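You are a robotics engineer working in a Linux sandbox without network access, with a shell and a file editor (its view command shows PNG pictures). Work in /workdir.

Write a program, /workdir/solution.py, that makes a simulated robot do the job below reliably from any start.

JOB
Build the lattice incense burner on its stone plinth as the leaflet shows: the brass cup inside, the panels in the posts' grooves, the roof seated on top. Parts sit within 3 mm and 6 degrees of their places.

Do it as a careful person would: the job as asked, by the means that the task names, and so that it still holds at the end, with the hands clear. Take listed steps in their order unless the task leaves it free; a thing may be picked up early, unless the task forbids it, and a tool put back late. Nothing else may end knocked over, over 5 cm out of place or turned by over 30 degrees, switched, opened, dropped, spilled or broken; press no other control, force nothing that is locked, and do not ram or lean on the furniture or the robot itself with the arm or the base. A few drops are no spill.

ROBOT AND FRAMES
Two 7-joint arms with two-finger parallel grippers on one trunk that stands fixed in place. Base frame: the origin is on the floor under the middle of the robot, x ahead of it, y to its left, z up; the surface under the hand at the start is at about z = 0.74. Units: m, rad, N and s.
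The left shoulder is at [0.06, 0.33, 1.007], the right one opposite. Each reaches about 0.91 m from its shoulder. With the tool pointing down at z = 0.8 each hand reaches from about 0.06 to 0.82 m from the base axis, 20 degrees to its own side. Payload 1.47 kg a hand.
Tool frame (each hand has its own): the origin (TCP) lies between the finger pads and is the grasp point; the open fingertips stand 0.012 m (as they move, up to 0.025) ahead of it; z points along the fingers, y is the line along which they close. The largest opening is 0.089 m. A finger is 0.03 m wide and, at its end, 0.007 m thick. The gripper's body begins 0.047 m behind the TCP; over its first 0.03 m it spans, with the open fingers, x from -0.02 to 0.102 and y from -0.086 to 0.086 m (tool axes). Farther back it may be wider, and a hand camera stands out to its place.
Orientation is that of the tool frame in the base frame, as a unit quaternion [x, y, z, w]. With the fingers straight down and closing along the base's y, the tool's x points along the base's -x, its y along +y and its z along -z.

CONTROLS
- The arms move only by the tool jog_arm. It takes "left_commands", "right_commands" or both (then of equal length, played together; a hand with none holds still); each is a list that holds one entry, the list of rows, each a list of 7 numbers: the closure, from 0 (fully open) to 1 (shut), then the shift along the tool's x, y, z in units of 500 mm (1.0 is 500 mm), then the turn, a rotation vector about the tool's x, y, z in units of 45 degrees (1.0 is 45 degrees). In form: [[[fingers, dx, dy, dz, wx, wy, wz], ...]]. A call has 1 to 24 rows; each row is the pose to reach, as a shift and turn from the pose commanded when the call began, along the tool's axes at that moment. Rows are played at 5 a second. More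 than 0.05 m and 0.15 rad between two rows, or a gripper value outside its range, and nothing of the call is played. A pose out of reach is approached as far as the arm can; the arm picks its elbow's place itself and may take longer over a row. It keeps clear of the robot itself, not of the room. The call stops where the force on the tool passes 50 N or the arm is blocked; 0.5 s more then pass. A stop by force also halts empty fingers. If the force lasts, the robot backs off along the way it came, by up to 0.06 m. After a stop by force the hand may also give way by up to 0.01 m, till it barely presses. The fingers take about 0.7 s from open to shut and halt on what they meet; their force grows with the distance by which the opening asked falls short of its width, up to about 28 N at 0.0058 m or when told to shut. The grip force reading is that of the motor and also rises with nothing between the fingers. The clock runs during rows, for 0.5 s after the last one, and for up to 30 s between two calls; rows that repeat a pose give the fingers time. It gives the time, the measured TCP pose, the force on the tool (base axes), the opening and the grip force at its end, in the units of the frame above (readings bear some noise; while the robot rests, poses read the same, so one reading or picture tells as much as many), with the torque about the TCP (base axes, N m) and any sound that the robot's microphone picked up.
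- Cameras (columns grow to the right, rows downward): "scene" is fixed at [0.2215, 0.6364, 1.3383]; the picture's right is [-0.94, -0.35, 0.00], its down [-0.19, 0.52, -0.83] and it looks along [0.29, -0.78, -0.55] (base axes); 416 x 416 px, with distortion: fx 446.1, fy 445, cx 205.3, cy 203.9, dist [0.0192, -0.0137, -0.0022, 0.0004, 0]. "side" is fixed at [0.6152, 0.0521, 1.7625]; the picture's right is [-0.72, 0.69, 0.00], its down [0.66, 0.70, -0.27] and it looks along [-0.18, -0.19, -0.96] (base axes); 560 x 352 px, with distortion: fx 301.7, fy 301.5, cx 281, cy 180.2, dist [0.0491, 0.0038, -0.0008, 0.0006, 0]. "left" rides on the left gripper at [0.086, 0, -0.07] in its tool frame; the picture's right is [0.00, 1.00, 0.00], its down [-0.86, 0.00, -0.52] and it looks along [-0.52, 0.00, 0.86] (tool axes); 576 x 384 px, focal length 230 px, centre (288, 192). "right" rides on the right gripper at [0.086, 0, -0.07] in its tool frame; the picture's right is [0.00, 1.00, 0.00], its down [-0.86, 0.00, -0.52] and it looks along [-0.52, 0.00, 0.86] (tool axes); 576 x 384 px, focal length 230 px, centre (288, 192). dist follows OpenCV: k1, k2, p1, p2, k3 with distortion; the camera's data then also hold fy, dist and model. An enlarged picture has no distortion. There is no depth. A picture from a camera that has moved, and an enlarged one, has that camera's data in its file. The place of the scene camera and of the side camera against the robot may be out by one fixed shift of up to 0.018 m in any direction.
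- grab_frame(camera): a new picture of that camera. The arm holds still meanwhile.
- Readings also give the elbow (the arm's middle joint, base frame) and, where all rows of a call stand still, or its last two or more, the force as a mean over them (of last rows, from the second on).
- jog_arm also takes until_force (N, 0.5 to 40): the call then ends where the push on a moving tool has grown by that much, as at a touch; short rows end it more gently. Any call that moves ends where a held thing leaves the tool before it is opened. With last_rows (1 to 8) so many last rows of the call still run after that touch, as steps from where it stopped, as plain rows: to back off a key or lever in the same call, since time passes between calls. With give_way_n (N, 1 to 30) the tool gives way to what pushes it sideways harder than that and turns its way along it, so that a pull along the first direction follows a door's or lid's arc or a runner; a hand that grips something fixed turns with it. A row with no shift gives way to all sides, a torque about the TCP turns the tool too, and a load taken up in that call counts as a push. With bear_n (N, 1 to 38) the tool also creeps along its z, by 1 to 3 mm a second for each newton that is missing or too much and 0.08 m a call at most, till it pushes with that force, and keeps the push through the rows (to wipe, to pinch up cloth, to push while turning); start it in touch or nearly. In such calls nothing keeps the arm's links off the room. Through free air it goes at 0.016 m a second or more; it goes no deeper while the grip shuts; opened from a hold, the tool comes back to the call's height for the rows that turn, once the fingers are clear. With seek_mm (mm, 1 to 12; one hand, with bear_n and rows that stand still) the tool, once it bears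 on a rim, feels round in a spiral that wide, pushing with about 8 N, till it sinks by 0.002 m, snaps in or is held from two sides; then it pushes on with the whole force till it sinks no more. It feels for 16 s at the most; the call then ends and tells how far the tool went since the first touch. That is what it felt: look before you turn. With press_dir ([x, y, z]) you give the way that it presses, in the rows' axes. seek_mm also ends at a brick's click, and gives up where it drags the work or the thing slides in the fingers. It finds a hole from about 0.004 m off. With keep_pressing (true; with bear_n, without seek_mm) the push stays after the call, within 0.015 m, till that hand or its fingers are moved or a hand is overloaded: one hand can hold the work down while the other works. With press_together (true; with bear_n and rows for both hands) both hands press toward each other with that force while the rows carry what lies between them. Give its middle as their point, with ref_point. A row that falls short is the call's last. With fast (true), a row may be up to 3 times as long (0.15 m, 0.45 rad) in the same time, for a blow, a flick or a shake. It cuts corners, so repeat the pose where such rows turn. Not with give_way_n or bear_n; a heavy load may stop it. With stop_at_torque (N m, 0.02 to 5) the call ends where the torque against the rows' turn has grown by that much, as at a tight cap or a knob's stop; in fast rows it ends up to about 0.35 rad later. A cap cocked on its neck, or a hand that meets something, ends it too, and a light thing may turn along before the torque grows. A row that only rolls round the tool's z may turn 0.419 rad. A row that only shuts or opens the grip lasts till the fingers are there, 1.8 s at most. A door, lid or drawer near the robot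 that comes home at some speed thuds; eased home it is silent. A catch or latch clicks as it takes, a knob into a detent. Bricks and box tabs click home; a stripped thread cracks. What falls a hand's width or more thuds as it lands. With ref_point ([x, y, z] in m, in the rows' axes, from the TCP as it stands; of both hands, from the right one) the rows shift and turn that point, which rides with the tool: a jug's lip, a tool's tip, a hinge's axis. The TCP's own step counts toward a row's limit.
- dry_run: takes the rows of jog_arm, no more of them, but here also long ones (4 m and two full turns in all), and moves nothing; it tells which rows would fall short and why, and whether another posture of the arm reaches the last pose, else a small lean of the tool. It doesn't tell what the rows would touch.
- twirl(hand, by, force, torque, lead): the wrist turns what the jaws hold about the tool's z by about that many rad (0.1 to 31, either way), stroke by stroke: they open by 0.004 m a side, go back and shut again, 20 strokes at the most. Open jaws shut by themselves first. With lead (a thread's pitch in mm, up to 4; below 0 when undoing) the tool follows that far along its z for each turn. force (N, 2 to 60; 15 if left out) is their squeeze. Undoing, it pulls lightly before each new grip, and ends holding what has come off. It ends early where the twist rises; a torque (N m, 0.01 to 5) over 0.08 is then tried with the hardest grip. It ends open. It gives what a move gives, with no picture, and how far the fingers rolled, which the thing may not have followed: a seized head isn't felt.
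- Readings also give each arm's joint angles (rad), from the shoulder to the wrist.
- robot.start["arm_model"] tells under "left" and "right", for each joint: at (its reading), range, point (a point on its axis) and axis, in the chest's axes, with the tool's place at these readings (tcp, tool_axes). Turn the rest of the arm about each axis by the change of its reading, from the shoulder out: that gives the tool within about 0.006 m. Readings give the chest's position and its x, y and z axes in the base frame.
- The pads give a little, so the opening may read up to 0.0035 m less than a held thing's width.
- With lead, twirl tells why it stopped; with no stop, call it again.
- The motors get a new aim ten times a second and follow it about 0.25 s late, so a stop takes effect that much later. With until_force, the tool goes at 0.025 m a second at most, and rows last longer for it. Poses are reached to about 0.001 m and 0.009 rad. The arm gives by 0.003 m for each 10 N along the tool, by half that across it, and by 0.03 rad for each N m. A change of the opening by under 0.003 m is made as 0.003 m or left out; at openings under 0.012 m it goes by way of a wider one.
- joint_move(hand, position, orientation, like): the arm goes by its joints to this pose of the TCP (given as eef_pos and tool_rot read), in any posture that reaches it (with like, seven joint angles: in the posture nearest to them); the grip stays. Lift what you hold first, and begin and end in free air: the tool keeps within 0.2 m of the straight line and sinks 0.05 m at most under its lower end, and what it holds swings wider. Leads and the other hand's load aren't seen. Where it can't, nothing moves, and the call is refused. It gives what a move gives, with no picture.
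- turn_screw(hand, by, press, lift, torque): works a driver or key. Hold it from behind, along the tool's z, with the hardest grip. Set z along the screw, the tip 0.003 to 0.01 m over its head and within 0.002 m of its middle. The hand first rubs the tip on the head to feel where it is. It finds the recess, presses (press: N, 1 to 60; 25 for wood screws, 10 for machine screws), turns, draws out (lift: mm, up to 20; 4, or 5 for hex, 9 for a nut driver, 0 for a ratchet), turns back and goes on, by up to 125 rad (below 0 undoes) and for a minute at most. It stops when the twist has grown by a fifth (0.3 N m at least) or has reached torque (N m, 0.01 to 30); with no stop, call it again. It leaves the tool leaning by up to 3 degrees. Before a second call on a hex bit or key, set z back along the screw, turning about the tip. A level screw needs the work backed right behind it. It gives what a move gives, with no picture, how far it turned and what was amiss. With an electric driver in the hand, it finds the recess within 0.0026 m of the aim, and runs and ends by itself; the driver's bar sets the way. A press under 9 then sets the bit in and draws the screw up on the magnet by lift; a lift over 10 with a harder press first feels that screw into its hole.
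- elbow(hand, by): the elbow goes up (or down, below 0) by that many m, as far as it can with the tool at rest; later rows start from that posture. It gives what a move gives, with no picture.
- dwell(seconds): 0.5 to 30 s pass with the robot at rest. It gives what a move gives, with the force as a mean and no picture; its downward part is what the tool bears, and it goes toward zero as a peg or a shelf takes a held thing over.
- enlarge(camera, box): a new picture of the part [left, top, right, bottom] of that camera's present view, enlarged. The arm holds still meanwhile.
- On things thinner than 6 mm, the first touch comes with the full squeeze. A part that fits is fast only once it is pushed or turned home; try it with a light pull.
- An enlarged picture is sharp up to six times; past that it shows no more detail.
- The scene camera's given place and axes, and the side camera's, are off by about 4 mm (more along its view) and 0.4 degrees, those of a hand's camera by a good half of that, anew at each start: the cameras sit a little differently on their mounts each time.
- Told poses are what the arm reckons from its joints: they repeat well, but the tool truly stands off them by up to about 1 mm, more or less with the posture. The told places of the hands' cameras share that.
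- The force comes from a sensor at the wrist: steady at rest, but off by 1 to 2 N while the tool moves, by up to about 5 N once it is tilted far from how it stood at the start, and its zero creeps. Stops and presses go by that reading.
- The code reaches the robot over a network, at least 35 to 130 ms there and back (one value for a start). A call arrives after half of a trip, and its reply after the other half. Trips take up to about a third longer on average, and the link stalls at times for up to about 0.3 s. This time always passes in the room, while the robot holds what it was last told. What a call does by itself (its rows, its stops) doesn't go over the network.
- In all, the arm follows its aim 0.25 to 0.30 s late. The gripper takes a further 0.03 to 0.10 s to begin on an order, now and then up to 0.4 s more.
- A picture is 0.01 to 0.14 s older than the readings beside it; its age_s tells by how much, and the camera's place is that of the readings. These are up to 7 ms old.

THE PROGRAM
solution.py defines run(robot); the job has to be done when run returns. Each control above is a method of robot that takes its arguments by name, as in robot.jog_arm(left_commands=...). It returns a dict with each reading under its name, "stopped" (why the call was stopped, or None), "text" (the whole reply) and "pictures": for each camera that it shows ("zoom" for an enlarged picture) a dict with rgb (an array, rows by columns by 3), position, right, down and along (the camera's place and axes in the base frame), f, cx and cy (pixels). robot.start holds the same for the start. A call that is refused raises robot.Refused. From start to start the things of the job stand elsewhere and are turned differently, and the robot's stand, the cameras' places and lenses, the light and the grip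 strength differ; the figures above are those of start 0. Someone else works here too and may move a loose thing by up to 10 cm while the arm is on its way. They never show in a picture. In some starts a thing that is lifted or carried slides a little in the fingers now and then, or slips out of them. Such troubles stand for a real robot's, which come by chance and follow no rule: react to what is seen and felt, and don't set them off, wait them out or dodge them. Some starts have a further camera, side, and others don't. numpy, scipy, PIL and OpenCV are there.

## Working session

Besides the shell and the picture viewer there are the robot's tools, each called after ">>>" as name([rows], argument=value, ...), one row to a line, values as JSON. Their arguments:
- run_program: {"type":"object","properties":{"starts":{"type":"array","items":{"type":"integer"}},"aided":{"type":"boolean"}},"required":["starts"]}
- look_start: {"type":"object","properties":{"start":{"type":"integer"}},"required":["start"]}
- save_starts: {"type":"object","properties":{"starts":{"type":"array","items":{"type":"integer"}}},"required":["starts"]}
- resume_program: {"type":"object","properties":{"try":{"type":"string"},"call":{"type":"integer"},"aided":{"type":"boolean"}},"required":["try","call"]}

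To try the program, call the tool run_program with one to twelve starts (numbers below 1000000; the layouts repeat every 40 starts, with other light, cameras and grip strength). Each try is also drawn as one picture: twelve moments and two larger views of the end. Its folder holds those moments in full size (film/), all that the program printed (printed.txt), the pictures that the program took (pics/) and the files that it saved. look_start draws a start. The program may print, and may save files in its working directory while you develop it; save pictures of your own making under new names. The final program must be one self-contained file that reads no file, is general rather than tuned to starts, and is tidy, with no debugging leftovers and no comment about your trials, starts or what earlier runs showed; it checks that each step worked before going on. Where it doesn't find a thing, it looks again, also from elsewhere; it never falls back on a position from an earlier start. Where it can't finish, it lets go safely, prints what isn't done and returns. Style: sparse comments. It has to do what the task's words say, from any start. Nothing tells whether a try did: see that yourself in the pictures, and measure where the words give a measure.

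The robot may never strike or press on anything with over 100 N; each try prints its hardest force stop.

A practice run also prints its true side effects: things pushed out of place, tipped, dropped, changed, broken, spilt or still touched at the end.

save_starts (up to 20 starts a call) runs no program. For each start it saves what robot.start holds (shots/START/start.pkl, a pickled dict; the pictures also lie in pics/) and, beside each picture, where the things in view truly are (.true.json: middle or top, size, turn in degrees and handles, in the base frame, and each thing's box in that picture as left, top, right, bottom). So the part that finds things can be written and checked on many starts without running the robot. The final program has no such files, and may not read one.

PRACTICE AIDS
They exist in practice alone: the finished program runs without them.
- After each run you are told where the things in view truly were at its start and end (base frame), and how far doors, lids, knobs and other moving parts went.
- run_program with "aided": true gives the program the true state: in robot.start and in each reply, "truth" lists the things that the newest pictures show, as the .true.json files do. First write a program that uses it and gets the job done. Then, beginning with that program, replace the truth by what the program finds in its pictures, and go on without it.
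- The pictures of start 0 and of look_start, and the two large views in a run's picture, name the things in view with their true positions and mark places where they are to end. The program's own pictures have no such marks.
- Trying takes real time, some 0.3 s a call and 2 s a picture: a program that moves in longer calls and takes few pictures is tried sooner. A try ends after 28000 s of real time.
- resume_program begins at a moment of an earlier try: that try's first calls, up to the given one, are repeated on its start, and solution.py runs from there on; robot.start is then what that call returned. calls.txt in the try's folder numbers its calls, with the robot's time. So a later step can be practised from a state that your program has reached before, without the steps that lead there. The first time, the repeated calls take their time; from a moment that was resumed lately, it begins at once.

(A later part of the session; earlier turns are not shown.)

```bash
cd /workdir; ls; wc -l src/*; cat src/1_geometry.py
```

```text
dev
pics
runs
shots
solution.py
src
start0
tools_list.py
  175 src/1_geometry.py
  175 src/2_vision.py
  153 src/3_arm.py
  449 src/4_task.py
  952 total
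"""Builds the lattice incense burner: cup, four posts, four panels, roof.

Parts are found by matching their edges in the hand cameras' pictures. A held part and the place
it goes to are measured in the same picture, and every part is lowered by touch and then checked.
"""
import itertools

import cv2
import numpy as np
from numpy.linalg import inv, norm
from scipy import fft
from scipy.spatial.transform import Rotation

PI = np.pi
MM = 1e-3
UP = np.array([0.0, 0.0, 1.0])
TABLE = 0.74


# ---------------------------------------------------------------- geometry

def pose(p=(0, 0, 0), turn=(0, 0, 0)):
    """4x4 pose(s) from a position and a rotation vector."""
    R = Rotation.from_rotvec(turn).as_matrix()
    T = np.zeros(R.shape[:-2] + (4, 4))
    T[..., :3, :3], T[..., :3, 3], T[..., 3, 3] = R, p, 1
    return T


def upright(p, yaw=0.0):
    return pose(p, (0, 0, yaw))


def apply(T, P):
    return np.asarray(P) @ np.swapaxes(T[..., :3, :3], -1, -2) + (T[:3, 3] if T.ndim == 2 else T[:, None, :3, 3])


def raised(T, dz):
    return pose(UP * dz) @ T


def turn_of(T):
    return Rotation.from_matrix(T[:3, :3]).as_rotvec()


def yaw_of(T):
    return np.arctan2(T[1, 0], T[0, 0])


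def lean_of(T):
    return np.arccos(np.clip(T[2, 2], -1, 1))


def wrap(angle, period=2 * PI):
    return (angle + period / 2) % period - period / 2


class Shape:
    """Points along the edges of a rigid thing, their directions, and boxes that fill it."""

    def __init__(self, points=(), tangents=(), frames=(), halves=()):
        self.points = np.reshape(points, (-1, 3))
        self.tangents = np.reshape(tangents, (-1, 3))
        self.frames = np.reshape(frames, (-1, 4, 4))
        self.halves = np.reshape(halves, (-1, 3))

    def __add__(self, other):
        return Shape(*(np.concatenate(pair) for pair in zip(vars(self).values(), vars(other).values())))

    def at(self, T):
        return Shape(apply(T, self.points), self.tangents @ T[:3, :3].T, T @ self.frames, self.halves)

    def solid(self):
        return Shape(frames=self.frames, halves=self.halves)

    def hides(self, points, eye):
        back = inv(self.frames)
        start = apply(back, [eye])
        ray = apply(back, points) - start
        ray[np.abs(ray) < 1e-9] = 1e-9
        half = self.halves[:, None] - 0.15 * MM
        a, b = (-half - start) / ray, (half - start) / ray
        enter, leave = np.minimum(a, b).max(2), np.maximum(a, b).min(2)
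        return ((enter < leave) & (enter < 1) & (leave > 0)).any(0)

    def distance(self, points):
        outside = np.abs(apply(inv(self.frames), points)) - self.halves[:, None]
        return norm(np.maximum(outside, 0), axis=2).min(initial=1.0)


def join(shapes):
    return sum(shapes, Shape())


def line(a, b, gap=2.0, trim=1.0):
    a, b = np.array(a, float), np.array(b, float)
    length = norm(b - a)
    count = max(1, int(length / gap))
    along = trim + (np.arange(count) + 0.5) / count * (length - 2 * trim)
    return Shape((a + np.outer(along, (b - a) / length)) * MM, np.tile((b - a) / length, (count, 1)))


def outline(corners, z, gap=2.0):
    return join(line((*a, z), (*b, z), gap) for a, b in zip(corners, [*corners[1:], corners[0]]))


def rectangle(hx, hy, x=0, y=0):
    return [(x + hx, y + hy), (x - hx, y + hy), (x - hx, y - hy), (x + hx, y - hy)]


def circle(radius, z, count=48):
    a = np.arange(count) * 2 * PI / count
    return Shape(np.c_[radius * np.cos(a), radius * np.sin(a), np.full(count, z)] * MM, np.c_[-np.sin(a), np.cos(a), 0 * a])


def box(xs, ys, zs):
    spans = np.array([xs, ys, zs]) * MM
    return Shape(frames=pose(spans.mean(1)), halves=np.ptp(spans, axis=1) / 2)


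def block(hx, hy, z0, z1):
    return box((-hx, hx), (-hy, hy), (z0, z1))


def prism(corners, height, gap):
    uprights = join(line((*c, 0), (*c, height), 4) for c in corners if np.abs(c).max() == np.abs(corners).max())
    return outline(corners, height, gap) + outline(corners, 0, gap) + uprights


# Sizes in mm; each origin is the middle of the underside. A post's grooves face its +x and +y.
POST = block(10, 10, 0, 102) + prism([(10, 10), (3, 10), (3, 5), (-3, 5), (-3, 10), (-10, 10), (-10, -10),
                                      (10, -10), (10, -3), (5, -3), (5, 3), (10, 3)], 102, 1.0)
PANEL = (block(36.5, 2.5, 0, 83) + prism(rectangle(36.5, 2.5), 83, 2.5)
         + join(line((x, -2.5, z), (x, 2.5, z), 0.6) for x in (-36.5, 36.5) for z in (0, 83)))
CUP = (circle(20, 24) + circle(18.4, 24) + circle(20, 0, 24)
       + join(block(19, 5, 0, 23).at(upright((0, 0, 0), k * PI / 6)) for k in range(6)))
ROOF = (join(outline(rectangle(h, h), z, 4) + block(h, h, 0, z) for h, z in ((62, 13), (44, 20), (26, 27)))
        + outline(rectangle(62, 62), 0, 6) + block(12, 12, 27, 59))
CORNERS = [(1, 1), (1, -1), (-1, -1), (-1, 1)]
PLINTH = (block(64, 64, 0, 27) + outline(rectangle(64, 64), 27.5, 5) + circle(21.5, 27.5, 24)
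          + join(outline(rectangle(10.5, 10.5, 42 * i, 42 * j), 27) for i, j in CORNERS))
POST_HOLDER = block(125, 22, 0, 20) + outline(rectangle(125, 22), 20, 5)
PANEL_HOLDER = block(88, 47, 0, 26) + outline(rectangle(88, 47), 26, 5)
POST_SLOTS = [upright((x * MM, 0, 6 * MM)) for x in (-97.5, -32.5, 32.5, 97.5)]
PANEL_SLOTS = [upright((x * MM, 0, 6 * MM), PI / 2) for x in (-66, -22, 22, 66)]

# Where the parts belong, in the plinth's frame.
CUP_SEAT = upright((0, 0, 22 * MM))
POST_SEATS = [upright(np.array([42 * i, 42 * j, 10]) * MM, np.arctan2(-j, -i) - PI / 4) for i, j in CORNERS]
PANEL_SEATS = [upright((0, 0, 0), -k * PI / 2) @ upright((42 * MM, 0, 28 * MM), PI / 2) for k in range(4)]
ROOF_SEAT = upright((0, 0, 106 * MM))

# The hand, in its tool frame.
CAMERA = pose((0.0856, 0, -0.07), (0, -0.5438, 0)) @ upright((0, 0, 0), PI / 2)
OPEN = 0.0888
FINGER_EDGES = [join(line((x0, s * y0, z0), (x1, s * y1, z1), 0.9, 0) for x0, y0, z0, x1, y1, z1 in (
    (-10, 44.4, 10.65, 10, 44.4, 10.71), (-13.35, 44.12, -12, -13.35, 44.12, 7),
    (18.09, 50.22, -3, 18.09, 50.2, 8), (9.03, 57.99, -20, 9.03, 57.93, -9))) for s in (-1, 1)]


def fingertip(opening):
    """How far the fingertips stand ahead of the TCP."""
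    return np.sqrt(0.057 ** 2 - (opening / 2 - 0.006) ** 2) - 0.031


def hand(opening):
    w, tip = opening / 2 / MM, fingertip(opening) / MM
    fingers = join(box((-15, 15), (s * w, s * (w + 8)), (tip - 40, tip))
                   + box((-14, 14), (s * w, s * (w + 15)), (tip - 45, tip - 8))
                   + box((-18, 18), (s * (w + 2), s * (w + 24)), (-47, tip - 42))
                   + box((-18, 18), (s * min(w + 2, 12), s * (w + 36)), (-47, -32)) for s in (-1, 1))
    return fingers + box((-22, 31), (-86, 86), (-120, -47))


HOUSING = box((31, 104), (-86, 86), (-120, -47)) + box((-55, 110), (-90, 90), (-250, -77))
```

```bash
cd /workdir; cat src/2_vision.py src/3_arm.py
```

```text
# ---------------------------------------------------------------- vision

def ridges(image):
    """Edge field: its angle is twice that of the edge's normal, its length goes to 1 with contrast."""
    log = np.log(image + 25)
    gradient = cv2.Sobel(log, -1, 1, 0, scale=1 / 8) + 1j * cv2.Sobel(log, -1, 0, 1, scale=1 / 8)
    doubled = (gradient ** 2).sum(2)
    return (doubled / (np.abs(doubled) + 0.06 ** 2)).astype(np.complex64)


def sample(image, uv):
    uv = uv.astype(np.float32)
    return cv2.remap(image, uv[..., 0], uv[..., 1], cv2.INTER_LINEAR, borderMode=cv2.BORDER_REPLICATE)


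class View:
    def __init__(self, picture, mount, opening):
        told = pose(picture['position'])
        told[:3, :3] = Rotation.from_matrix(np.array([picture[k] for k in ('right', 'down', 'along')]).T).as_matrix()
        self.tool = told @ inv(CAMERA)
        self.camera = told @ mount
        self.hand = hand(opening).at(self.tool)
        self.f, self.centre = picture['f'], np.array([picture['cx'], picture['cy']]) - 0.5
        self.image = cv2.GaussianBlur(picture['rgb'].astype(np.float32), (0, 0), 0.7)
        self.size = np.array(self.image.shape[1::-1])

    def project(self, points):
        local = apply(inv(self.camera), points)
        return self.centre + self.f * local[..., :2] / np.maximum(local[..., 2:], 0.01)

    def directions(self, points, tangents):
        uv = self.project(points)
        step = self.project(points + 0.1 * MM * tangents) - uv
        return uv, step / (norm(step, axis=-1, keepdims=True) + 1e-12)

    def pixel(self, points):
        """Metres per pixel at these points."""
        return np.median(np.abs(apply(inv(self.camera), points)[:, 2])) / self.f

    def sees(self, points, solids=Shape()):
        uv = self.project(points)
        seen = ((uv > 4) & (uv < self.size - 5)).all(1)
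        seen[seen] = ~(self.hand + solids).hides(points[seen], self.camera[:3, 3])
        return seen

    def edges(self, points, tangents, reach):
        """The strongest edge within reach pixels of each point: place, normal and weight."""
        uv, along = self.directions(points, tangents)
        normal = along[:, ::-1] * [1, -1]
        steps = np.arange(-reach - 1, reach + 1.01, 0.5)
        profile = np.mean([sample(self.image, (uv + k * along)[:, None] + steps[:, None] * normal[:, None])
                           for k in (-1.5, 0, 1.5)], axis=0)
        slope, steps = norm(profile[:, 2:] - profile[:, :-2], axis=2), steps[1:-1]
        peak = np.clip(slope.argmax(1), 1, len(steps) - 2)
        a, b, c = (slope[np.arange(len(uv)), peak + k] for k in (-1, 0, 1))
        found = (b >= a) & (b >= c)
        offset = steps[peak] + found * 0.25 * (a - c) / np.minimum(a - 2 * b + c, -1e-6)
        return uv + offset[:, None] * normal, normal, found * b ** 2 / (b ** 2 + 25)


def visible(views, shape, T, solids):
    placed = shape.at(T)
    masks = [(view, view.sees(placed.points, placed + solids)) for view in views]
    return [(view, shape.points[seen], shape.tangents[seen]) for view, seen in masks if seen.sum() > 5]


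def scores(views, shape, T, solids, candidates, pixel, most=400):
    """How well the edges that are in sight at T match the pictures at each candidate pose, -1 to 1."""
    total, count = np.zeros(len(candidates)), 0
    for view, points, tangents in visible(views, shape, T, solids):
        scale = min(1.0, view.pixel(apply(T, points)) / pixel)
        field = ridges(cv2.resize(view.image, None, fx=scale, fy=scale, interpolation=cv2.INTER_AREA))
        field = np.dstack([field.real, field.imag])
        stride = 1 + len(points) // most
        for k in range(0, len(candidates), 2000):
            some = candidates[k:k + 2000]
            uv, along = view.directions(apply(some, points[::stride]), tangents[::stride] @ some[:, :3, :3].swapaxes(1, 2))
            e, (u, v) = sample(field, (uv + 0.5) * scale - 0.5), np.moveaxis(along, 2, 0)
            total[k:k + 2000] -= (e[..., 0] * (u * u - v * v) + e[..., 1] * 2 * u * v).mean(1) * len(points)
        count += len(points)
    return total / max(count, 25)


def search(views, shape, T, spans, solids=Shape(), frame=None, step=1.5 * MM):
    """The best pose on a grid round T; spans are three shifts and three turns in frame's axes."""
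    frame = T if frame is None else frame
    offsets = apply(inv(frame) @ T, shape.points)
    levers = [1, 1, 1] + [np.percentile(norm(np.delete(offsets, k, 1), axis=1), 80) for k in range(3)]
    axes = [np.linspace(-s, s, 1 + 2 * int(np.ceil(s * lever / step))) for s, lever in zip(spans, levers)]
    grid = np.stack(np.meshgrid(*axes), -1).reshape(-1, 6)
    candidates = frame @ pose(grid[:, :3], grid[:, 3:]) @ inv(frame) @ T
    return candidates[scores(views, shape, T, solids, candidates, step * 0.6, 120).argmax()]


def solve(residuals, weights, x, sigmas):
    """Robust least squares with a prior round zero; residuals are in units of their noise."""
    for _ in range(4):
        r = residuals(x)
        J = np.array([(residuals(x + 1e-6 * e) - r) / 1e-6 for e in np.eye(len(x))]).T
        w = weights / (1 + r ** 2)
        x = x - np.linalg.solve(J.T @ (J * w[:, None]) + np.diag(sigmas ** -2), J.T @ (w * r) + x / sigmas ** 2)
    return x


def fit(views, shape, T, sigmas, solids=Shape(), frame=None):
    """Refines T on the edges; sigmas say how far it may be off. Returns the pose and how well it matches."""
    frame = T if frame is None else frame
    sigmas, x = np.array(sigmas) + 1e-5, np.zeros(6)

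    def moved(x):
        return frame @ pose(x[:3], x[3:]) @ inv(frame) @ T

    for reach in (1.8 * MM, 1.0 * MM, 0.6 * MM):
        now, found = moved(x), []
        for view, points, tangents in visible(views, shape, now, solids):
            pixel = view.pixel(apply(now, points))
            uv, normal, weight = view.edges(apply(now, points), tangents @ now[:3, :3].T, max(1.5, round(reach / pixel)))
            # Errors are shared along an edge, so a picture counts as a few points only.
            found.append((view, points, max(0.5, 0.35 * reach / pixel), uv, normal, weight * min(1, 24 / len(points))))
        if not found:
            return T, 0.0

        def residuals(x):
            M = moved(x)
            return np.concatenate([((view.project(apply(M, points)) - uv) * normal).sum(1) / noise
                                   for view, points, noise, uv, normal, _ in found])

        x = solve(residuals, np.concatenate([f[-1] for f in found]), x, sigmas)
    return moved(x), scores(views, shape, moved(x), solids, moved(x)[None], 0.6 * MM)[0]


def sweep(views, shape, period, centre, radius, count=6):
    """Likely poses of a thing that stands on the table, from its level edges, best first."""
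    cell, n = 1.5 * MM, 8 * int(radius / (6 * MM) + 1)
    corner = np.array(centre[:2]) - cell * (n - 2) / 2
    xy = corner + cell * (np.stack(np.meshgrid(np.arange(n), np.arange(n)), -1) - 0.5)
    level = (shape.tangents[:, 2] == 0) & (shape.points[:, 2] > 0.01) & ~shape.hides(shape.points, UP * 100)
    heights = np.round(shape.points[:, 2] / MM + 0.25)
    layers = []
    for z in np.unique(heights[level]):
        plane = np.dstack([xy, np.full((n, n), TABLE + z * MM)])
        total, weight = 0, 0
        for view in views:
            seen = view.sees(plane[4::8, 4::8].reshape(-1, 3)).reshape(n // 8, -1).astype(np.float32)
            seen = cv2.resize(cv2.erode(seen, None), (n // 2, n // 2))
            field = ridges(sample(view.image, view.project(plane)))
            total, weight = total + seen * field.reshape(n // 2, 2, -1, 2).mean((1, 3)), weight + seen
        layers.append((level & (heights == z), fft.fft2(total / np.maximum(weight, min(2, len(views))))))
    yaws = np.arange(0, period, 3.5 * MM / norm(shape.points[:, :2], axis=1).max())
    best, best_yaw = np.full((n // 2, n // 2), -np.inf), np.zeros((n // 2, n // 2))
    for yaw in yaws:
        turned, spectrum = shape.at(upright((0, 0, 0), yaw)), 0
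        for chosen, field in layers:
            kernel = np.zeros_like(field)
            u, v = np.round(turned.points[chosen, :2] / (2 * cell)).astype(int).T % (n // 2)
            np.add.at(kernel, (v, u), -(turned.tangents[chosen, :2] @ [1, 1j]) ** 2)
            spectrum = spectrum + field * fft.fft2(kernel).conj()
        score = fft.ifft2(spectrum).real
        best_yaw[score > best] = yaw
        best = np.maximum(best, score)
    poses = []
    for _ in range(count):
        v, u = np.unravel_index(best.argmax(), best.shape)
        poses.append(upright((*(corner + 2 * cell * np.array([u, v])), TABLE), best_yaw[v, u]))
        best[max(v - 8, 0):v + 9, max(u - 8, 0):u + 9] = -np.inf
    return poses


def colour(views, points):
    """Mean colour at these points, scaled to a sum of one."""
    seen = [sample(view.image, view.project(points[view.sees(points)])[None])[0] for view in views if view.sees(points).any()]
    mean = np.concatenate(seen).mean(0) + 1 if seen else np.ones(3)
    return mean / mean.sum()


# ---------------------------------------------------------------- arms

class Trouble(Exception):
    """A step did not work; the message says which."""


def pointing(p, heading, tilt):
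    """Tool pose with the camera toward heading and the fingers tilted that way from straight down."""
    return upright(p, heading) @ pose(turn=(0, -tilt, 0)) @ np.diag([1.0, -1, -1, 1])


def heading_of(T):
    return np.arctan2(T[0, 1], -T[1, 1])


class Arm:
    STRETCH = 0.64
    TWIST = 2.5

    def __init__(self, robot, side):
        self.robot, self.side, self.sign = robot, side, 1 if side == 'left' else -1
        self.shoulder = np.array(robot.start['chest position']) + [0.06, 0.33 * self.sign, 0]
        self.rest = pointing((0.48, 0.62 * self.sign, 1.08), 0, 0.3)
        self.mount, self.calibrated, self.closure = np.eye(4), False, 0.0
        self.read(robot.start)
        self.aim, self.settled = self.tool, 1

    def read(self, reply):
        self.tool = pose(reply[self.side + '_eef_pos'], Rotation.from_quat(reply[self.side + '_tool_rot']).as_rotvec())
        self.opening = reply[self.side + '_opening']
        self.wrist = reply[self.side + '_joint angles'][6]

    def bearing(self, p):
        return np.arctan2(*(p - self.shoulder)[1::-1])

    def twist(self, T):
        return wrap(heading_of(T) - self.bearing(T[:3, 3]))

    def stretch(self, T):
        """Distance from the shoulder to the wrist's middle."""
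        d = T[:3, 3] - 0.247 * T[:3, 2] - self.shoulder
        along = d @ T[:3, 2]
        return np.hypot(along, norm(d - along * T[:3, 2]) - 0.076)

    def strain(self, T, lift=0.0):
        """How awkward it is to be at T and up to lift above it."""
        stretch = max(self.stretch(T), self.stretch(raised(T, lift)))
        if stretch > self.STRETCH or abs(self.twist(T)) > self.TWIST:
            return np.inf
        return 0.04 * self.twist(T) ** 2 + 0.5 * stretch + 4 * max(0, stretch - 0.6)

    def within_reach(self, T):
        inward = upright((0, 0, 0), self.bearing(T[:3, 3]))[:3, 0] * -0.005
        for _ in range(40):
            if self.stretch(T) <= self.STRETCH:
                break
            T = pose(inward) @ T
        return T

    def over(self, point, distance, tilt=0.5, heading=None):
        """Tool pose that has the camera look at the point."""
        T = pointing(point, self.bearing(point) if heading is None else heading, tilt)
        return self.within_reach(T @ pose(-CAMERA[:3, 3] - distance * CAMERA[:3, 2]))

    def way(self, start, goal, step, twist=None):
        """Poses from start to goal; the hand turns the way that its last joint allows."""
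        twist = self.twist(start) if twist is None else twist + wrap(self.twist(start) - twist)
        first, last = self.bearing(start[:3, 3]) + twist, self.bearing(goal[:3, 3]) + self.twist(goal)
        a, b = upright((0, 0, 0), -first) @ start, upright((0, 0, 0), -last) @ goal
        lean, shift = turn_of(b @ inv(a)), goal[:3, 3] - start[:3, 3]
        count = int(max(norm(shift) / step, (abs(last - first) + norm(lean)) / min(0.14, 5 * step))) + 1
        poses = [upright((0, 0, 0), first + s * (last - first)) @ pose(turn=s * lean) @ a for s in np.arange(1, count + 1) / count]
        for k, T in enumerate(poses):
            T[:3, 3] = start[:3, 3] + (k + 1) / count * shift
        return poses

    def play(self, poses, **options):
        """Plays the poses as rows. Returns why it stopped early, or None."""
        for k in range(0, len(poses), 24):
            steps = inv(self.aim) @ np.array(poses[k:k + 24])
            rows = [[self.closure, *(T[:3, 3] / 0.5).tolist(), *(turn_of(T) / (PI / 4)).tolist()] for T in steps]
            reply = self.robot.jog_arm(**{self.side + '_commands': [rows]}, **options)
            self.read(reply)
            self.aim = poses[k:k + 24][-1]
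            if reply['stopped']:
                self.aim, self.settled = self.tool, 1
                return reply['stopped']
        return None

    def move(self, goal, step=0.04, touch=None):
        """Moves in a line; with touch (N) it returns whether it met something."""
        poses = self.way(self.aim, goal, step, self.sign * self.wrist)
        if touch:
            return bool(self.play(poses, until_force=touch))
        stopped = self.play(poses + poses[-1:])
        if stopped:
            raise Trouble(f'the {self.side} arm {stopped}')
        # Rows count from the commanded pose, which can't be read: it is averaged from the measured ones.
        error = inv(self.aim) @ self.tool
        if norm(error[:3, 3]) > 0.015:
            self.aim = self.tool
            raise Trouble(f'the {self.side} arm fell short')
        self.settled = 1 if norm(error[:3, 3]) > 3 * MM else min(self.settled + 1, 4)
        self.aim = self.aim @ pose(error[:3, 3] / self.settled, turn_of(error) / self.settled)
        return False

    def grip(self, opening):
        closure = float(np.clip(1 - opening / OPEN, 0, 1))
        if closure != self.closure:
            self.closure = closure
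            self.play([self.aim] * 3)

    def look(self, points=None, margin=0.012):
        """A picture, enlarged to the points and a margin round them."""
        if points is None:
            picture = self.robot.grab_frame(camera=self.side)['pictures'][self.side]
        else:
            local = apply(inv(self.tool @ CAMERA), points)
            depth = np.maximum(local[:, 2:], 0.02)
            low, high = (230 * (local[:, :2] - margin) / depth).min(0), (230 * (local[:, :2] + margin) / depth).max(0)
            size = np.array([3, 2]) * int(np.clip(((high - low) / [3, 2]).max(), 32, 190))
            corner = np.clip([288, 192] + (low + high - size) / 2, 0, [576, 384] - size).astype(int)
            picture = self.robot.enlarge(camera=self.side, box=[*corner.tolist(), *(corner + size).tolist()])['pictures']['zoom']
        view = View(picture, self.mount, self.opening)
        self.tool = view.tool
        return view

    def calibrate(self):
        """Finds how the camera truly sits, from the outlines of the open fingers."""
        views = [self.look(apply(self.tool, [(0, 0.047 * s, 0)]), 0.02) for s in (-1, 1)]
        x = np.zeros(7)

        def offsets(view, edges, x):
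            view.camera = CAMERA @ pose(x[:3], x[3:6])
            return view.project(edges.points)

        for reach in (50, 25, 10, 5, 3, 3):
            found = []
            for view, edges in zip(views, FINGER_EDGES):
                outward = offsets(view, edges, x) - view.project(np.array([(0.005, np.sign(edges.points[0, 1]) * 0.047, 0)]))
                uv, normal, weight = view.edges(edges.points, edges.tangents, reach)
                found.append((view, edges, uv, normal, np.sign((outward * normal).sum(1)), weight))

            def residuals(x):
                return np.concatenate([(((offsets(view, edges, x) - uv) * normal).sum(1) + x[6] * side) / (0.15 * reach)
                                       for view, edges, uv, normal, side, _ in found])

            x = solve(residuals, np.concatenate([f[-1] for f in found]), x, np.array([9 * MM] * 3 + [0.011] * 3 + [1.5]))
        self.calibrated = np.median(np.abs(residuals(x))) < 1.2
        if self.calibrated:
            self.mount = pose(x[:3], x[3:6])
```

```bash
cd /workdir; cat src/4_task.py
```

```text
# ---------------------------------------------------------------- the job

class Kind:
    """A kind of part. Lengths in mm: width between the fingers, their gape on the way in, the
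    fingertips' height over its underside, how far it must rise to come free and how deep it is
    set in. It can be gripped from so many sides and seated in so many turns."""

    def __init__(self, name, shape, seats, width, gape, tips, lift, depth, sides, turns):
        self.name, self.shape, self.seats, self.sides, self.turns = name, shape, seats, sides, turns
        self.width, self.gape, self.tips, self.lift, self.depth = np.array([width, gape, tips, lift, depth]) * MM
        self.round = shape is CUP


KINDS = cup, post, panel, roof = (
    Kind('cup', CUP, [CUP_SEAT], 40, 62, 8, 15, 6, 12, 12),
    Kind('post', POST, POST_SEATS, 20, 42, 68, 22, 18, 4, 1),
    Kind('panel', PANEL, PANEL_SEATS, 5, 24, 50, 28, 84, 2, 2),
    Kind('roof', ROOF, [ROOF_SEAT], 24, 52, 30, 15, 6, 8, 4))


class Thing:
    def __init__(self, shape, T, kind=None, holder=None):
        self.shape, self.T, self.kind, self.holder = shape, T, kind, holder
        self.seat, self.seated, self.tries = None, False, 0

    def placed(self):
        return self.shape.at(self.T)


def quarter_turns(T):
    return [T @ upright((0, 0, 0), k * PI / 2) for k in range(4)]


class Builder:
    def __init__(self, robot):
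        self.arms = [Arm(robot, 'left'), Arm(robot, 'right')]
        self.plinth, self.parts, self.holders = None, [], []
        self.arm = self.part = self.held = None

    # ---- what stands where

    def world(self, *without):
        things = [self.plinth, *self.holders, *self.parts]
        return join(t.placed() for t in things if t and t not in without and not (t is self.part and self.held is not None))

    def burner(self):
        """The plinth with the parts that are seated, in the plinth's frame."""
        return PLINTH + join(p.shape.at(inv(self.plinth.T) @ p.T) for p in self.parts if p.seated)

    def best_of(self, views, shape, period, centre, radius, test=lambda T: True):
        fits = []
        for T in sweep(views, shape, period, centre, radius):
            if test(T):
                T = search(views, shape, T, (3 * MM, 3 * MM, 0, 0, 0, 0.03 * (period > 0.1)))
                fits.append(fit(views, shape, T, (3 * MM, 3 * MM, MM, 0, 0, 0.05 * (period > 0.1))))
        return max(fits, key=lambda f: f[1], default=(None, 0.0))

    def find_free(self, views, kind, centre, radius):
        """The cup or the roof, standing on the table."""
        def coloured(T):
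            red, green, blue = colour(views, apply(T, circle(*((16, 22) if kind is cup else (5, 50)), 12).points))
            return min(red, green) > 1.25 * blue if kind is cup else red > 1.8 * green

        T, match = self.best_of(views, kind.shape, 0.01 if kind.round else PI / 2, centre, radius, coloured)
        return T if match > 0.45 else None

    def survey(self):
        views = []
        for x, ys in ((0.60, (0.44, 0.25, 0.06)), (0.46, (0.58, 0.35, 0.12))):
            for arm in self.arms:
                for y in ys:
                    self.travel(arm, pointing((x, y * arm.sign, 1.06), 0, 0.42))
                    views.append(arm.look())
            T, match = self.best_of(views, PLINTH, PI / 2, (0.55, 0), 0.42)
            if match < 0.45:
                continue
            free = [self.find_free(views, kind, T[:3, 3], 0.54) for kind in (cup, roof)]
            racks = [self.best_of(views, holder + join(shape.at(s) for s in slots), PI, T[:3, 3], 0.48)
                     for holder, shape, slots in RACKS]
            if all(f is not None for f in free) and min(match for _, match in racks) > 0.3:
                break
        else:
            raise Trouble('the kit was not found')
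        self.plinth = Thing(PLINTH, T @ upright((0, 0, 0), wrap(yaw_of(T), PI / 2) - yaw_of(T)))
        self.parts = [Thing(kind.shape, T, kind) for kind, T in zip((cup, roof), free)]
        for kind, (shape, _, slots), (T, _) in zip((post, panel), RACKS, racks):
            self.holders.append(Thing(shape, T))
            self.parts += [Thing(kind.shape, T @ slot, kind, self.holders[-1]) for slot in slots]

    def locate(self, view, part, span=6 * MM):
        """Measures a part that stands about where it was last seen. Returns whether it is there."""
        solids, turn = self.world(part).solid(), 0 if part.kind.round else 0.08
        T = search([view], part.shape, part.T, (span, span, 0, 0, 0, turn), solids)
        starts = quarter_turns(T) if part.kind is post else [T]
        T, match = max((fit([view], part.shape, T, (3 * MM, 3 * MM, MM, 0.004, 0.004, turn), solids) for T in starts),
                       key=lambda f: f[1])
        if match > 0.45:
            part.T = T
        return match > 0.45

    def find_again(self, part):
        """Looks round for a part that is not where it was, with its holder if it has one."""
        thing = part.holder or part
        members = [p for p in self.parts if p.holder is thing]
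        shape = thing.shape + join(p.shape.at(inv(thing.T) @ p.T) for p in members)
        centre, views = thing.T[:3, 3], []
        for radius, offsets in ((0.24, (0.08, -0.08)), (0.42, (0.25, -0.25))):
            for dy in offsets:
                arm = self.nearest(centre + [0, dy, 0])
                self.travel(arm, arm.over(centre + [0, dy, 0], 0.36), OPEN)
                views.append(arm.look())
            if members:
                T, match = self.best_of(views, shape, 2 * PI, centre, radius)
                T = T if match > 0.3 else None
            else:
                T = self.find_free(views, part.kind, centre, radius)
            if T is not None:
                for p in members:
                    p.T = T @ inv(thing.T) @ p.T
                thing.T = T
                return
        raise Trouble(f'the {part.kind.name} was not found again')

    def read_grooves(self):
        posts = [p for p in self.parts if p.kind is post]
        for part in posts:
            for _ in range(2):
                top = apply(part.T, (0, 0, 0.102))
                arm = self.nearest(top)
                self.travel(arm, arm.over(top, 0.17), OPEN)
                if self.locate(arm.look(part.placed().points), part):
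                    break
                self.find_again(part)

    def measure_plinth(self, arm):
        for tilt, distance in ((0.5, 0.26), (0.7, 0.3), (0.35, 0.3)):
            self.travel(arm, arm.over(apply(self.plinth.T, (0, 0, 0.028)), distance, tilt), OPEN)
            if not arm.calibrated:
                arm.calibrate()
            view = arm.look(self.plinth.placed().points)
            T = search([view], PLINTH, self.plinth.T, (6 * MM, 6 * MM, 0, 0, 0, 0.04))
            T, match = fit([view], PLINTH, T, (3 * MM, 3 * MM, 3 * MM, 0, 0, 0.05))
            if match > 0.5:
                self.plinth.T = T
                if arm.calibrated:
                    return

    def fault(self, part, seat):
        """How far a part is off its seat, as a share of what is allowed."""
        off = inv(self.plinth.T @ seat) @ part.T
        middle = np.array([0, 0, part.shape.points[:, 2].max() / 2])
        turn = 0 if part.kind.round else wrap(yaw_of(off), 2 * PI / part.kind.turns)
        return max(norm(apply(off, middle) - middle) / (3 * MM), np.hypot(lean_of(off), turn) / np.radians(6))

    def inspect(self, arm):
        """Looks at the burner and measures every seated part; one that sits badly counts as not seated."""
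        seated = [p for p in self.parts if p.seated]
        closed = any(p.kind is roof for p in seated)
        self.travel(arm, arm.over(apply(self.plinth.T, (0, 0, 0.1)), 0.24, 0.5), OPEN)
        view = arm.look(self.burner().at(self.plinth.T).points)
        T, match = fit([view], PLINTH, self.plinth.T, (2 * MM, 2 * MM, MM, 0, 0, 0.01), self.world(self.plinth).solid())
        self.shift_burner(T)
        views = [view] + self.side_views(arm)
        for part in seated:
            if closed and part.kind is not roof:
                continue
            solids = self.world(part).solid()
            sigmas = {cup: (2 * MM, 2 * MM, MM, 0.02, 0.02, 0), post: (0.3 * MM, 0.3 * MM, 0.3 * MM, 0.015, 0.015, 0.03),
                      panel: (MM, MM, 0.5 * MM, 0.02, 0.02, 0.02), roof: (2 * MM, 2 * MM, 2 * MM, 0.03, 0.03, 0.03)}[part.kind]
            T = search(views, part.shape, self.plinth.T @ part.seat, (2 * MM, 2 * MM, 0, 0, 0, 0), solids, step=MM)
            part.T, match = fit(views, part.shape, T, sigmas, solids)
            part.seated = match > 0.35 and self.fault(part, part.seat) < 0.9

    # ---- moving about

    def other(self, arm):
        return self.arms[arm is self.arms[0]]

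    def nearest(self, point):
        return min(self.arms, key=lambda arm: norm(point - arm.shoulder))

    def room(self, T, opening, points):
        """Distance from the hand at T, and from what it holds, to the points."""
        body = hand(opening) + HOUSING + (self.part.shape.at(self.held).solid() if self.held is not None else Shape())
        return body.at(T).distance(points)

    def travel(self, arm, goal, opening=None):
        """Goes to the goal over whatever is in the way, after the other arm has made room."""
        other = self.other(arm)
        watching = self.plinth and norm(other.aim - self.lookout(other)) < 0.03
        if watching and arm.sign * (goal[1, 3] - self.plinth.T[1, 3]) > -0.06 and norm((goal - other.aim)[:3, 3]) > 0.2:
            pass
        elif norm(other.aim - other.rest) > 0.05:
            self.go(other, other.rest)
        self.go(arm, goal, opening)

    def go(self, arm, goal, opening=None):
        points, width = self.world().points[::2], max(arm.opening, opening or 0)
        margin = min(0.02, 0.9 * self.room(arm.aim, arm.opening, points), 0.9 * self.room(goal, width, points))
        for z in np.arange(min(arm.aim[2, 3], goal[2, 3]), 1.12, 0.015):
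            route = [arm.aim] + [arm.within_reach(raised(T, max(0, z - T[2, 3]))) for T in (arm.aim, goal)] + [goal]
            if all(self.room(T, width, points) > (margin if k < 0.02 else 0.02)
                   for T in arm.way(route[1], route[2], 0.015)
                   for k in [min(norm(T - route[0]), norm(T - goal))]):
                break
        for a, b in zip(route, route[1:]):
            guarded = b is goal and self.room(goal, width, points) < 0.03
            if norm(b - a) > 1e-4 and arm.move(b, 0.04 if self.held is None else 0.03, 8 if guarded else None):
                arm.move(a)
                raise Trouble(f'the {arm.side} hand met something')
            if opening:
                arm.grip(opening)

    # ---- picking and placing

    def plans(self, part, seat):
        """Ways to bring the part to the seat, easiest first: cost, arm, the tool's pose on the part, the goal."""
        kind, found = part.kind, []
        for arm, tilt, side in itertools.product(self.arms, np.arange(0.1, 0.85, 0.07).tolist() + [0], range(kind.sides)):
            z = kind.tips + fingertip(kind.width) * np.cos(tilt) + 0.017 * np.sin(tilt)
            grip = pointing((0, 0, z), 2 * PI * side / kind.sides, tilt)
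            taking = arm.strain(part.T @ grip, kind.lift) + abs(tilt - 0.1) + tilt ** 2
            for turn in range(kind.turns if taking < np.inf else 0):
                goal = seat @ upright((0, 0, 0), 2 * PI * turn / kind.turns)
                found.append((taking + arm.strain(self.plinth.T @ goal @ grip, kind.depth + 0.006), arm, grip, goal))
        return sorted((f for f in found if f[0] < np.inf), key=lambda f: f[0])

    def plan(self, part, seat):
        """The easiest of the plans that leave the hand room, or an infinite cost."""
        points, rooms, best = self.world(part).points, {}, (np.inf, None, None, None)
        for cost, arm, grip, goal in self.plans(part, seat):
            if cost > best[0]:
                break
            if id(grip) not in rooms:
                rooms[id(grip)] = min(self.room(part.T @ grip @ pose(-back * UP), part.kind.gape, points) for back in (0, 0.03, 0.06))
            cost += 50 * max(0, 0.012 - rooms[id(grip)])
            if rooms[id(grip)] > 0.003 and cost < best[0]:
                best = cost, arm, grip, goal
        return best

    def choose(self, kind):
        """The next part of this kind and its seat, so that all of them can be reached."""
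        for part in self.parts:
            if part.kind is kind and part.seat is not None and not part.seated:
                return part, part.seat
        parts = [p for p in self.parts if p.kind is kind and p.seat is None]
        seats = [s for s in kind.seats if not any(p.seat is s for p in self.parts)]
        costs = [[min(self.plan(part, seat)[0], 9) for part in parts] for seat in seats]
        order = min(itertools.permutations(range(len(parts))), key=lambda o: sum(costs[s][p] ** 2 for s, p in enumerate(o)))
        return parts[order[0]], seats[0]

    def take(self, arm, part, grip):
        kind = part.kind
        self.travel(arm, arm.within_reach(part.T @ grip @ pose(-0.06 * UP)), kind.gape)
        before = part.T
        if not self.locate(arm.look(part.placed().points), part):
            raise Trouble(f'the {kind.name} is not where it was')
        if norm(turn_of(inv(before) @ part.T)) > 0.5:
            raise Trouble(f'the {kind.name} faces another way')
        arm.move(part.T @ grip @ pose(-0.035 * UP))
        if arm.move(part.T @ grip, 0.01, touch=6) or not self.locate(arm.look(part.placed().points), part):
            arm.move(raised(arm.aim, 0.06), 0.02)
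            raise Trouble(f'the fingers did not get round the {kind.name}')
        arm.move(part.T @ grip)
        arm.grip(0)
        if abs(arm.opening - kind.width) > 3 * MM:
            arm.grip(kind.gape)
            arm.move(raised(arm.aim, 0.06), 0.02)
            raise Trouble(f'the {kind.name} was not gripped')
        held = inv(arm.tool) @ part.T
        self.part, self.held = part, self.centred(held, inv(grip))
        arm.move(raised(arm.aim, kind.lift), 0.01)

    @staticmethod
    def centred(held, meant):
        """The pads centre and square a part; along them it stays as it stood."""
        pitch = turn_of(held @ inv(meant))[1]
        T = pose(turn=(0, pitch, 0)) @ meant
        T[:3, 3] = held[:3, 3] * [1, 0, 1]
        return T

    def measure_held(self, arm, views):
        """Measures the part in the fingers, in case it has slid."""
        part, tool = self.part, views[0].tool
        frame, solids = upright(tool[:3, 3], heading_of(tool)), self.world().solid()
        spin = {cup: 0, roof: 0.1}.get(part.kind, 0.004)
        sigmas = (2 * MM, 0.4 * MM, 2 * MM, {cup: 0.01, roof: 0.01}.get(part.kind, 0.004), 0.03, spin)
        T, match = fit(views, part.shape, tool @ self.held, sigmas, solids, frame)
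        slid = search(views, part.shape, T, (0.012, 0, 0.015, 0, 0.3, 0), solids, frame, 2 * MM)
        slid, better = fit(views, part.shape, slid, sigmas, solids, frame)
        if better > match + 0.08:
            T, match = slid, better
        if match < 0.3 or abs(arm.opening - part.kind.width) > 3 * MM:
            raise Trouble(f'the {part.kind.name} is no longer held well')
        self.held = inv(tool) @ T

    def fit_burner(self, views, span=0.0):
        solids = self.part.shape.at(self.arm.tool @ self.held).solid() if self.held is not None else Shape()
        T = search(views, self.burner(), self.plinth.T, (span, span, span, 0, 0, 0), solids)
        T, match = fit(views, self.burner(), T, (2 * MM, 2 * MM, 0.5 * MM + span / 2, 0, 0, 0.005), solids)
        return T if match > 0.3 else None

    def side_views(self, arm, *subjects):
        """Pictures by the other hand, with its camera's place corrected so that the burner fits them."""
        other = self.other(arm)
        if norm(other.aim - self.lookout(other)) > 0.03:
            self.go(other, self.lookout(other), OPEN)
        views = [other.look(points) for points in (self.burner().at(self.plinth.T).points, *subjects)]
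        for view in views:
            view.hand += (hand(arm.opening) + HOUSING).at(arm.tool)
        T = self.fit_burner(views[:1], 3 * MM)
        if T is None:
            return []
        for view in views:
            view.camera = self.plinth.T @ inv(T) @ view.camera
        return views

    def lookout(self, arm):
        """From where this hand watches the burner, slantwise to both of its sides."""
        top = apply(self.plinth.T, (0, 0, 0.13))
        for angle in np.radians(np.arange(42, 80, 3)):
            T = arm.over(top, 0.38, 1.5, -arm.sign * angle)
            if arm.stretch(T) > 0.3:
                break
        return T

    def shift_burner(self, T):
        for part in self.parts:
            if part.seated:
                part.T = T @ inv(self.plinth.T) @ part.T
        self.plinth.T = T

    def mouth(self, goal):
        """The seat in the world, moved to where the tops of the posts round it stand."""
        T = self.plinth.T @ goal
        posts = [p for p in self.parts if p.kind is post and p.seated]
        near = [p for p in posts if norm(p.T[:2, 3] - T[:2, 3]) < 0.07]
        if self.part.kind not in (panel, roof) or not near:
            return T
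        meant = np.array([apply(self.plinth.T @ p.seat, (0, 0, 0.102))[:2] @ [1, 1j] for p in near])
        tops = np.array([apply(p.T, (0, 0, 0.102))[:2] @ [1, 1j] for p in near])
        shift, turn = (tops - meant).mean(), np.angle(((tops - tops.mean()) * (meant - meant.mean()).conj()).sum())
        return pose((shift.real, shift.imag, 0)) @ T @ upright((0, 0, 0), turn)

    def sight(self, arm):
        held = self.part.shape.at(arm.tool @ self.held).points
        views = [arm.look(held), arm.look(self.burner().at(self.plinth.T).points, 0.005)]
        T = self.fit_burner(views)
        if T is not None:
            self.shift_burner(T)
        self.measure_held(arm, views[:1] + self.side_views(arm, held)[1:])

    def put(self, arm, goal):
        """Lowers the held part into its seat by touch; where it catches, it is lifted and aimed anew."""
        kind = self.part.kind

        def tool(height, nudge=(0, 0)):
            return raised(self.mouth(goal) @ pose((*nudge, 0)), height) @ inv(self.held)

        def height():
            return (arm.tool @ self.held)[2, 3] - self.mouth(goal)[2, 3]

        def lower(to, step, force):
            return height() > to and arm.move(raised(arm.aim, to - height()), step, force)

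        self.travel(arm, arm.within_reach(tool(kind.depth + 0.022)))
        self.sight(arm)
        for nudge in np.array([(0, 0), (0, 0), (1, 0), (-1, 0), (0, 1), (0, -1), (0, 0)]) * MM:
            arm.move(tool(kind.depth + 0.006), 0.01)
            self.sight(arm)
            arm.move(tool(kind.depth + 0.003, nudge), 0.01)
            lower(max(kind.depth - 0.008, -0.003), 0.001, 3)
            if height() < kind.depth - 0.003:
                lower(0.005, 0.003, 8)
                lower(-0.003, 0.001, 7)
                if height() > 1.5 * MM:
                    lower(-0.002, 0.001, 14)
            self.sight(arm)
            if height() < 2 * MM:
                return
            arm.move(raised(arm.aim, kind.depth + 0.006 - height()), 0.01)
        raise Trouble(f'the {kind.name} did not go in')

    def release(self, arm):
        part = self.part
        part.T = arm.tool @ self.held
        self.held = None
        arm.grip(part.kind.gape)
        arm.move(arm.within_reach(raised(arm.aim, 0.05)), 0.02)

    def install(self, part, seat):
        _, arm, grip, goal = self.plan(part, seat)
        if arm is None:
            raise Trouble(f'the {part.kind.name} is out of reach')
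        self.arm = arm
        if not arm.calibrated:
            self.measure_plinth(arm)
        self.take(arm, part, grip)
        self.put(arm, goal)
        self.release(arm)
        part.seat, part.seated, part.holder = seat, True, None
        self.inspect(arm)

    def build(self):
        self.survey()
        for arm in self.arms[::-1]:
            self.measure_plinth(arm)
        self.read_grooves()
        while True:
            kind = next((k for k in KINDS if any(p.kind is k and not p.seated for p in self.parts)), None)
            if kind is None:
                return
            part, seat = self.choose(kind)
            part.tries += 1
            if part.tries > 4:
                raise Trouble(f'the {kind.name} could not be seated')
            try:
                self.install(part, seat)
            except Trouble as trouble:
                self.recover(part, trouble)

    def recover(self, part, trouble):
        arm = self.arm
        if self.held is not None:
            arm.play([arm.aim] * 4)
            if arm.opening > part.kind.width - 3 * MM:
                raise trouble
            self.held = None
            arm.move(arm.within_reach(raised(arm.aim, 0.04)), 0.02)
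        top = apply(part.T, (0, 0, part.kind.tips))
        self.travel(arm, arm.over(top, 0.2), OPEN)
        if not self.locate(arm.look(part.placed().points, 0.03), part, 0.015):
            self.find_again(part)


RACKS = ((POST_HOLDER, block(10, 10, 0, 102) + prism(rectangle(10, 10), 102, 1.5), POST_SLOTS), (PANEL_HOLDER, PANEL, PANEL_SLOTS))


def run(robot):
    builder = Builder(robot)
    try:
        builder.build()
    except Trouble as trouble:
        print('Not finished:', trouble)
    if builder.held is None:
        for arm in builder.arms:
            builder.go(arm, arm.rest)
```

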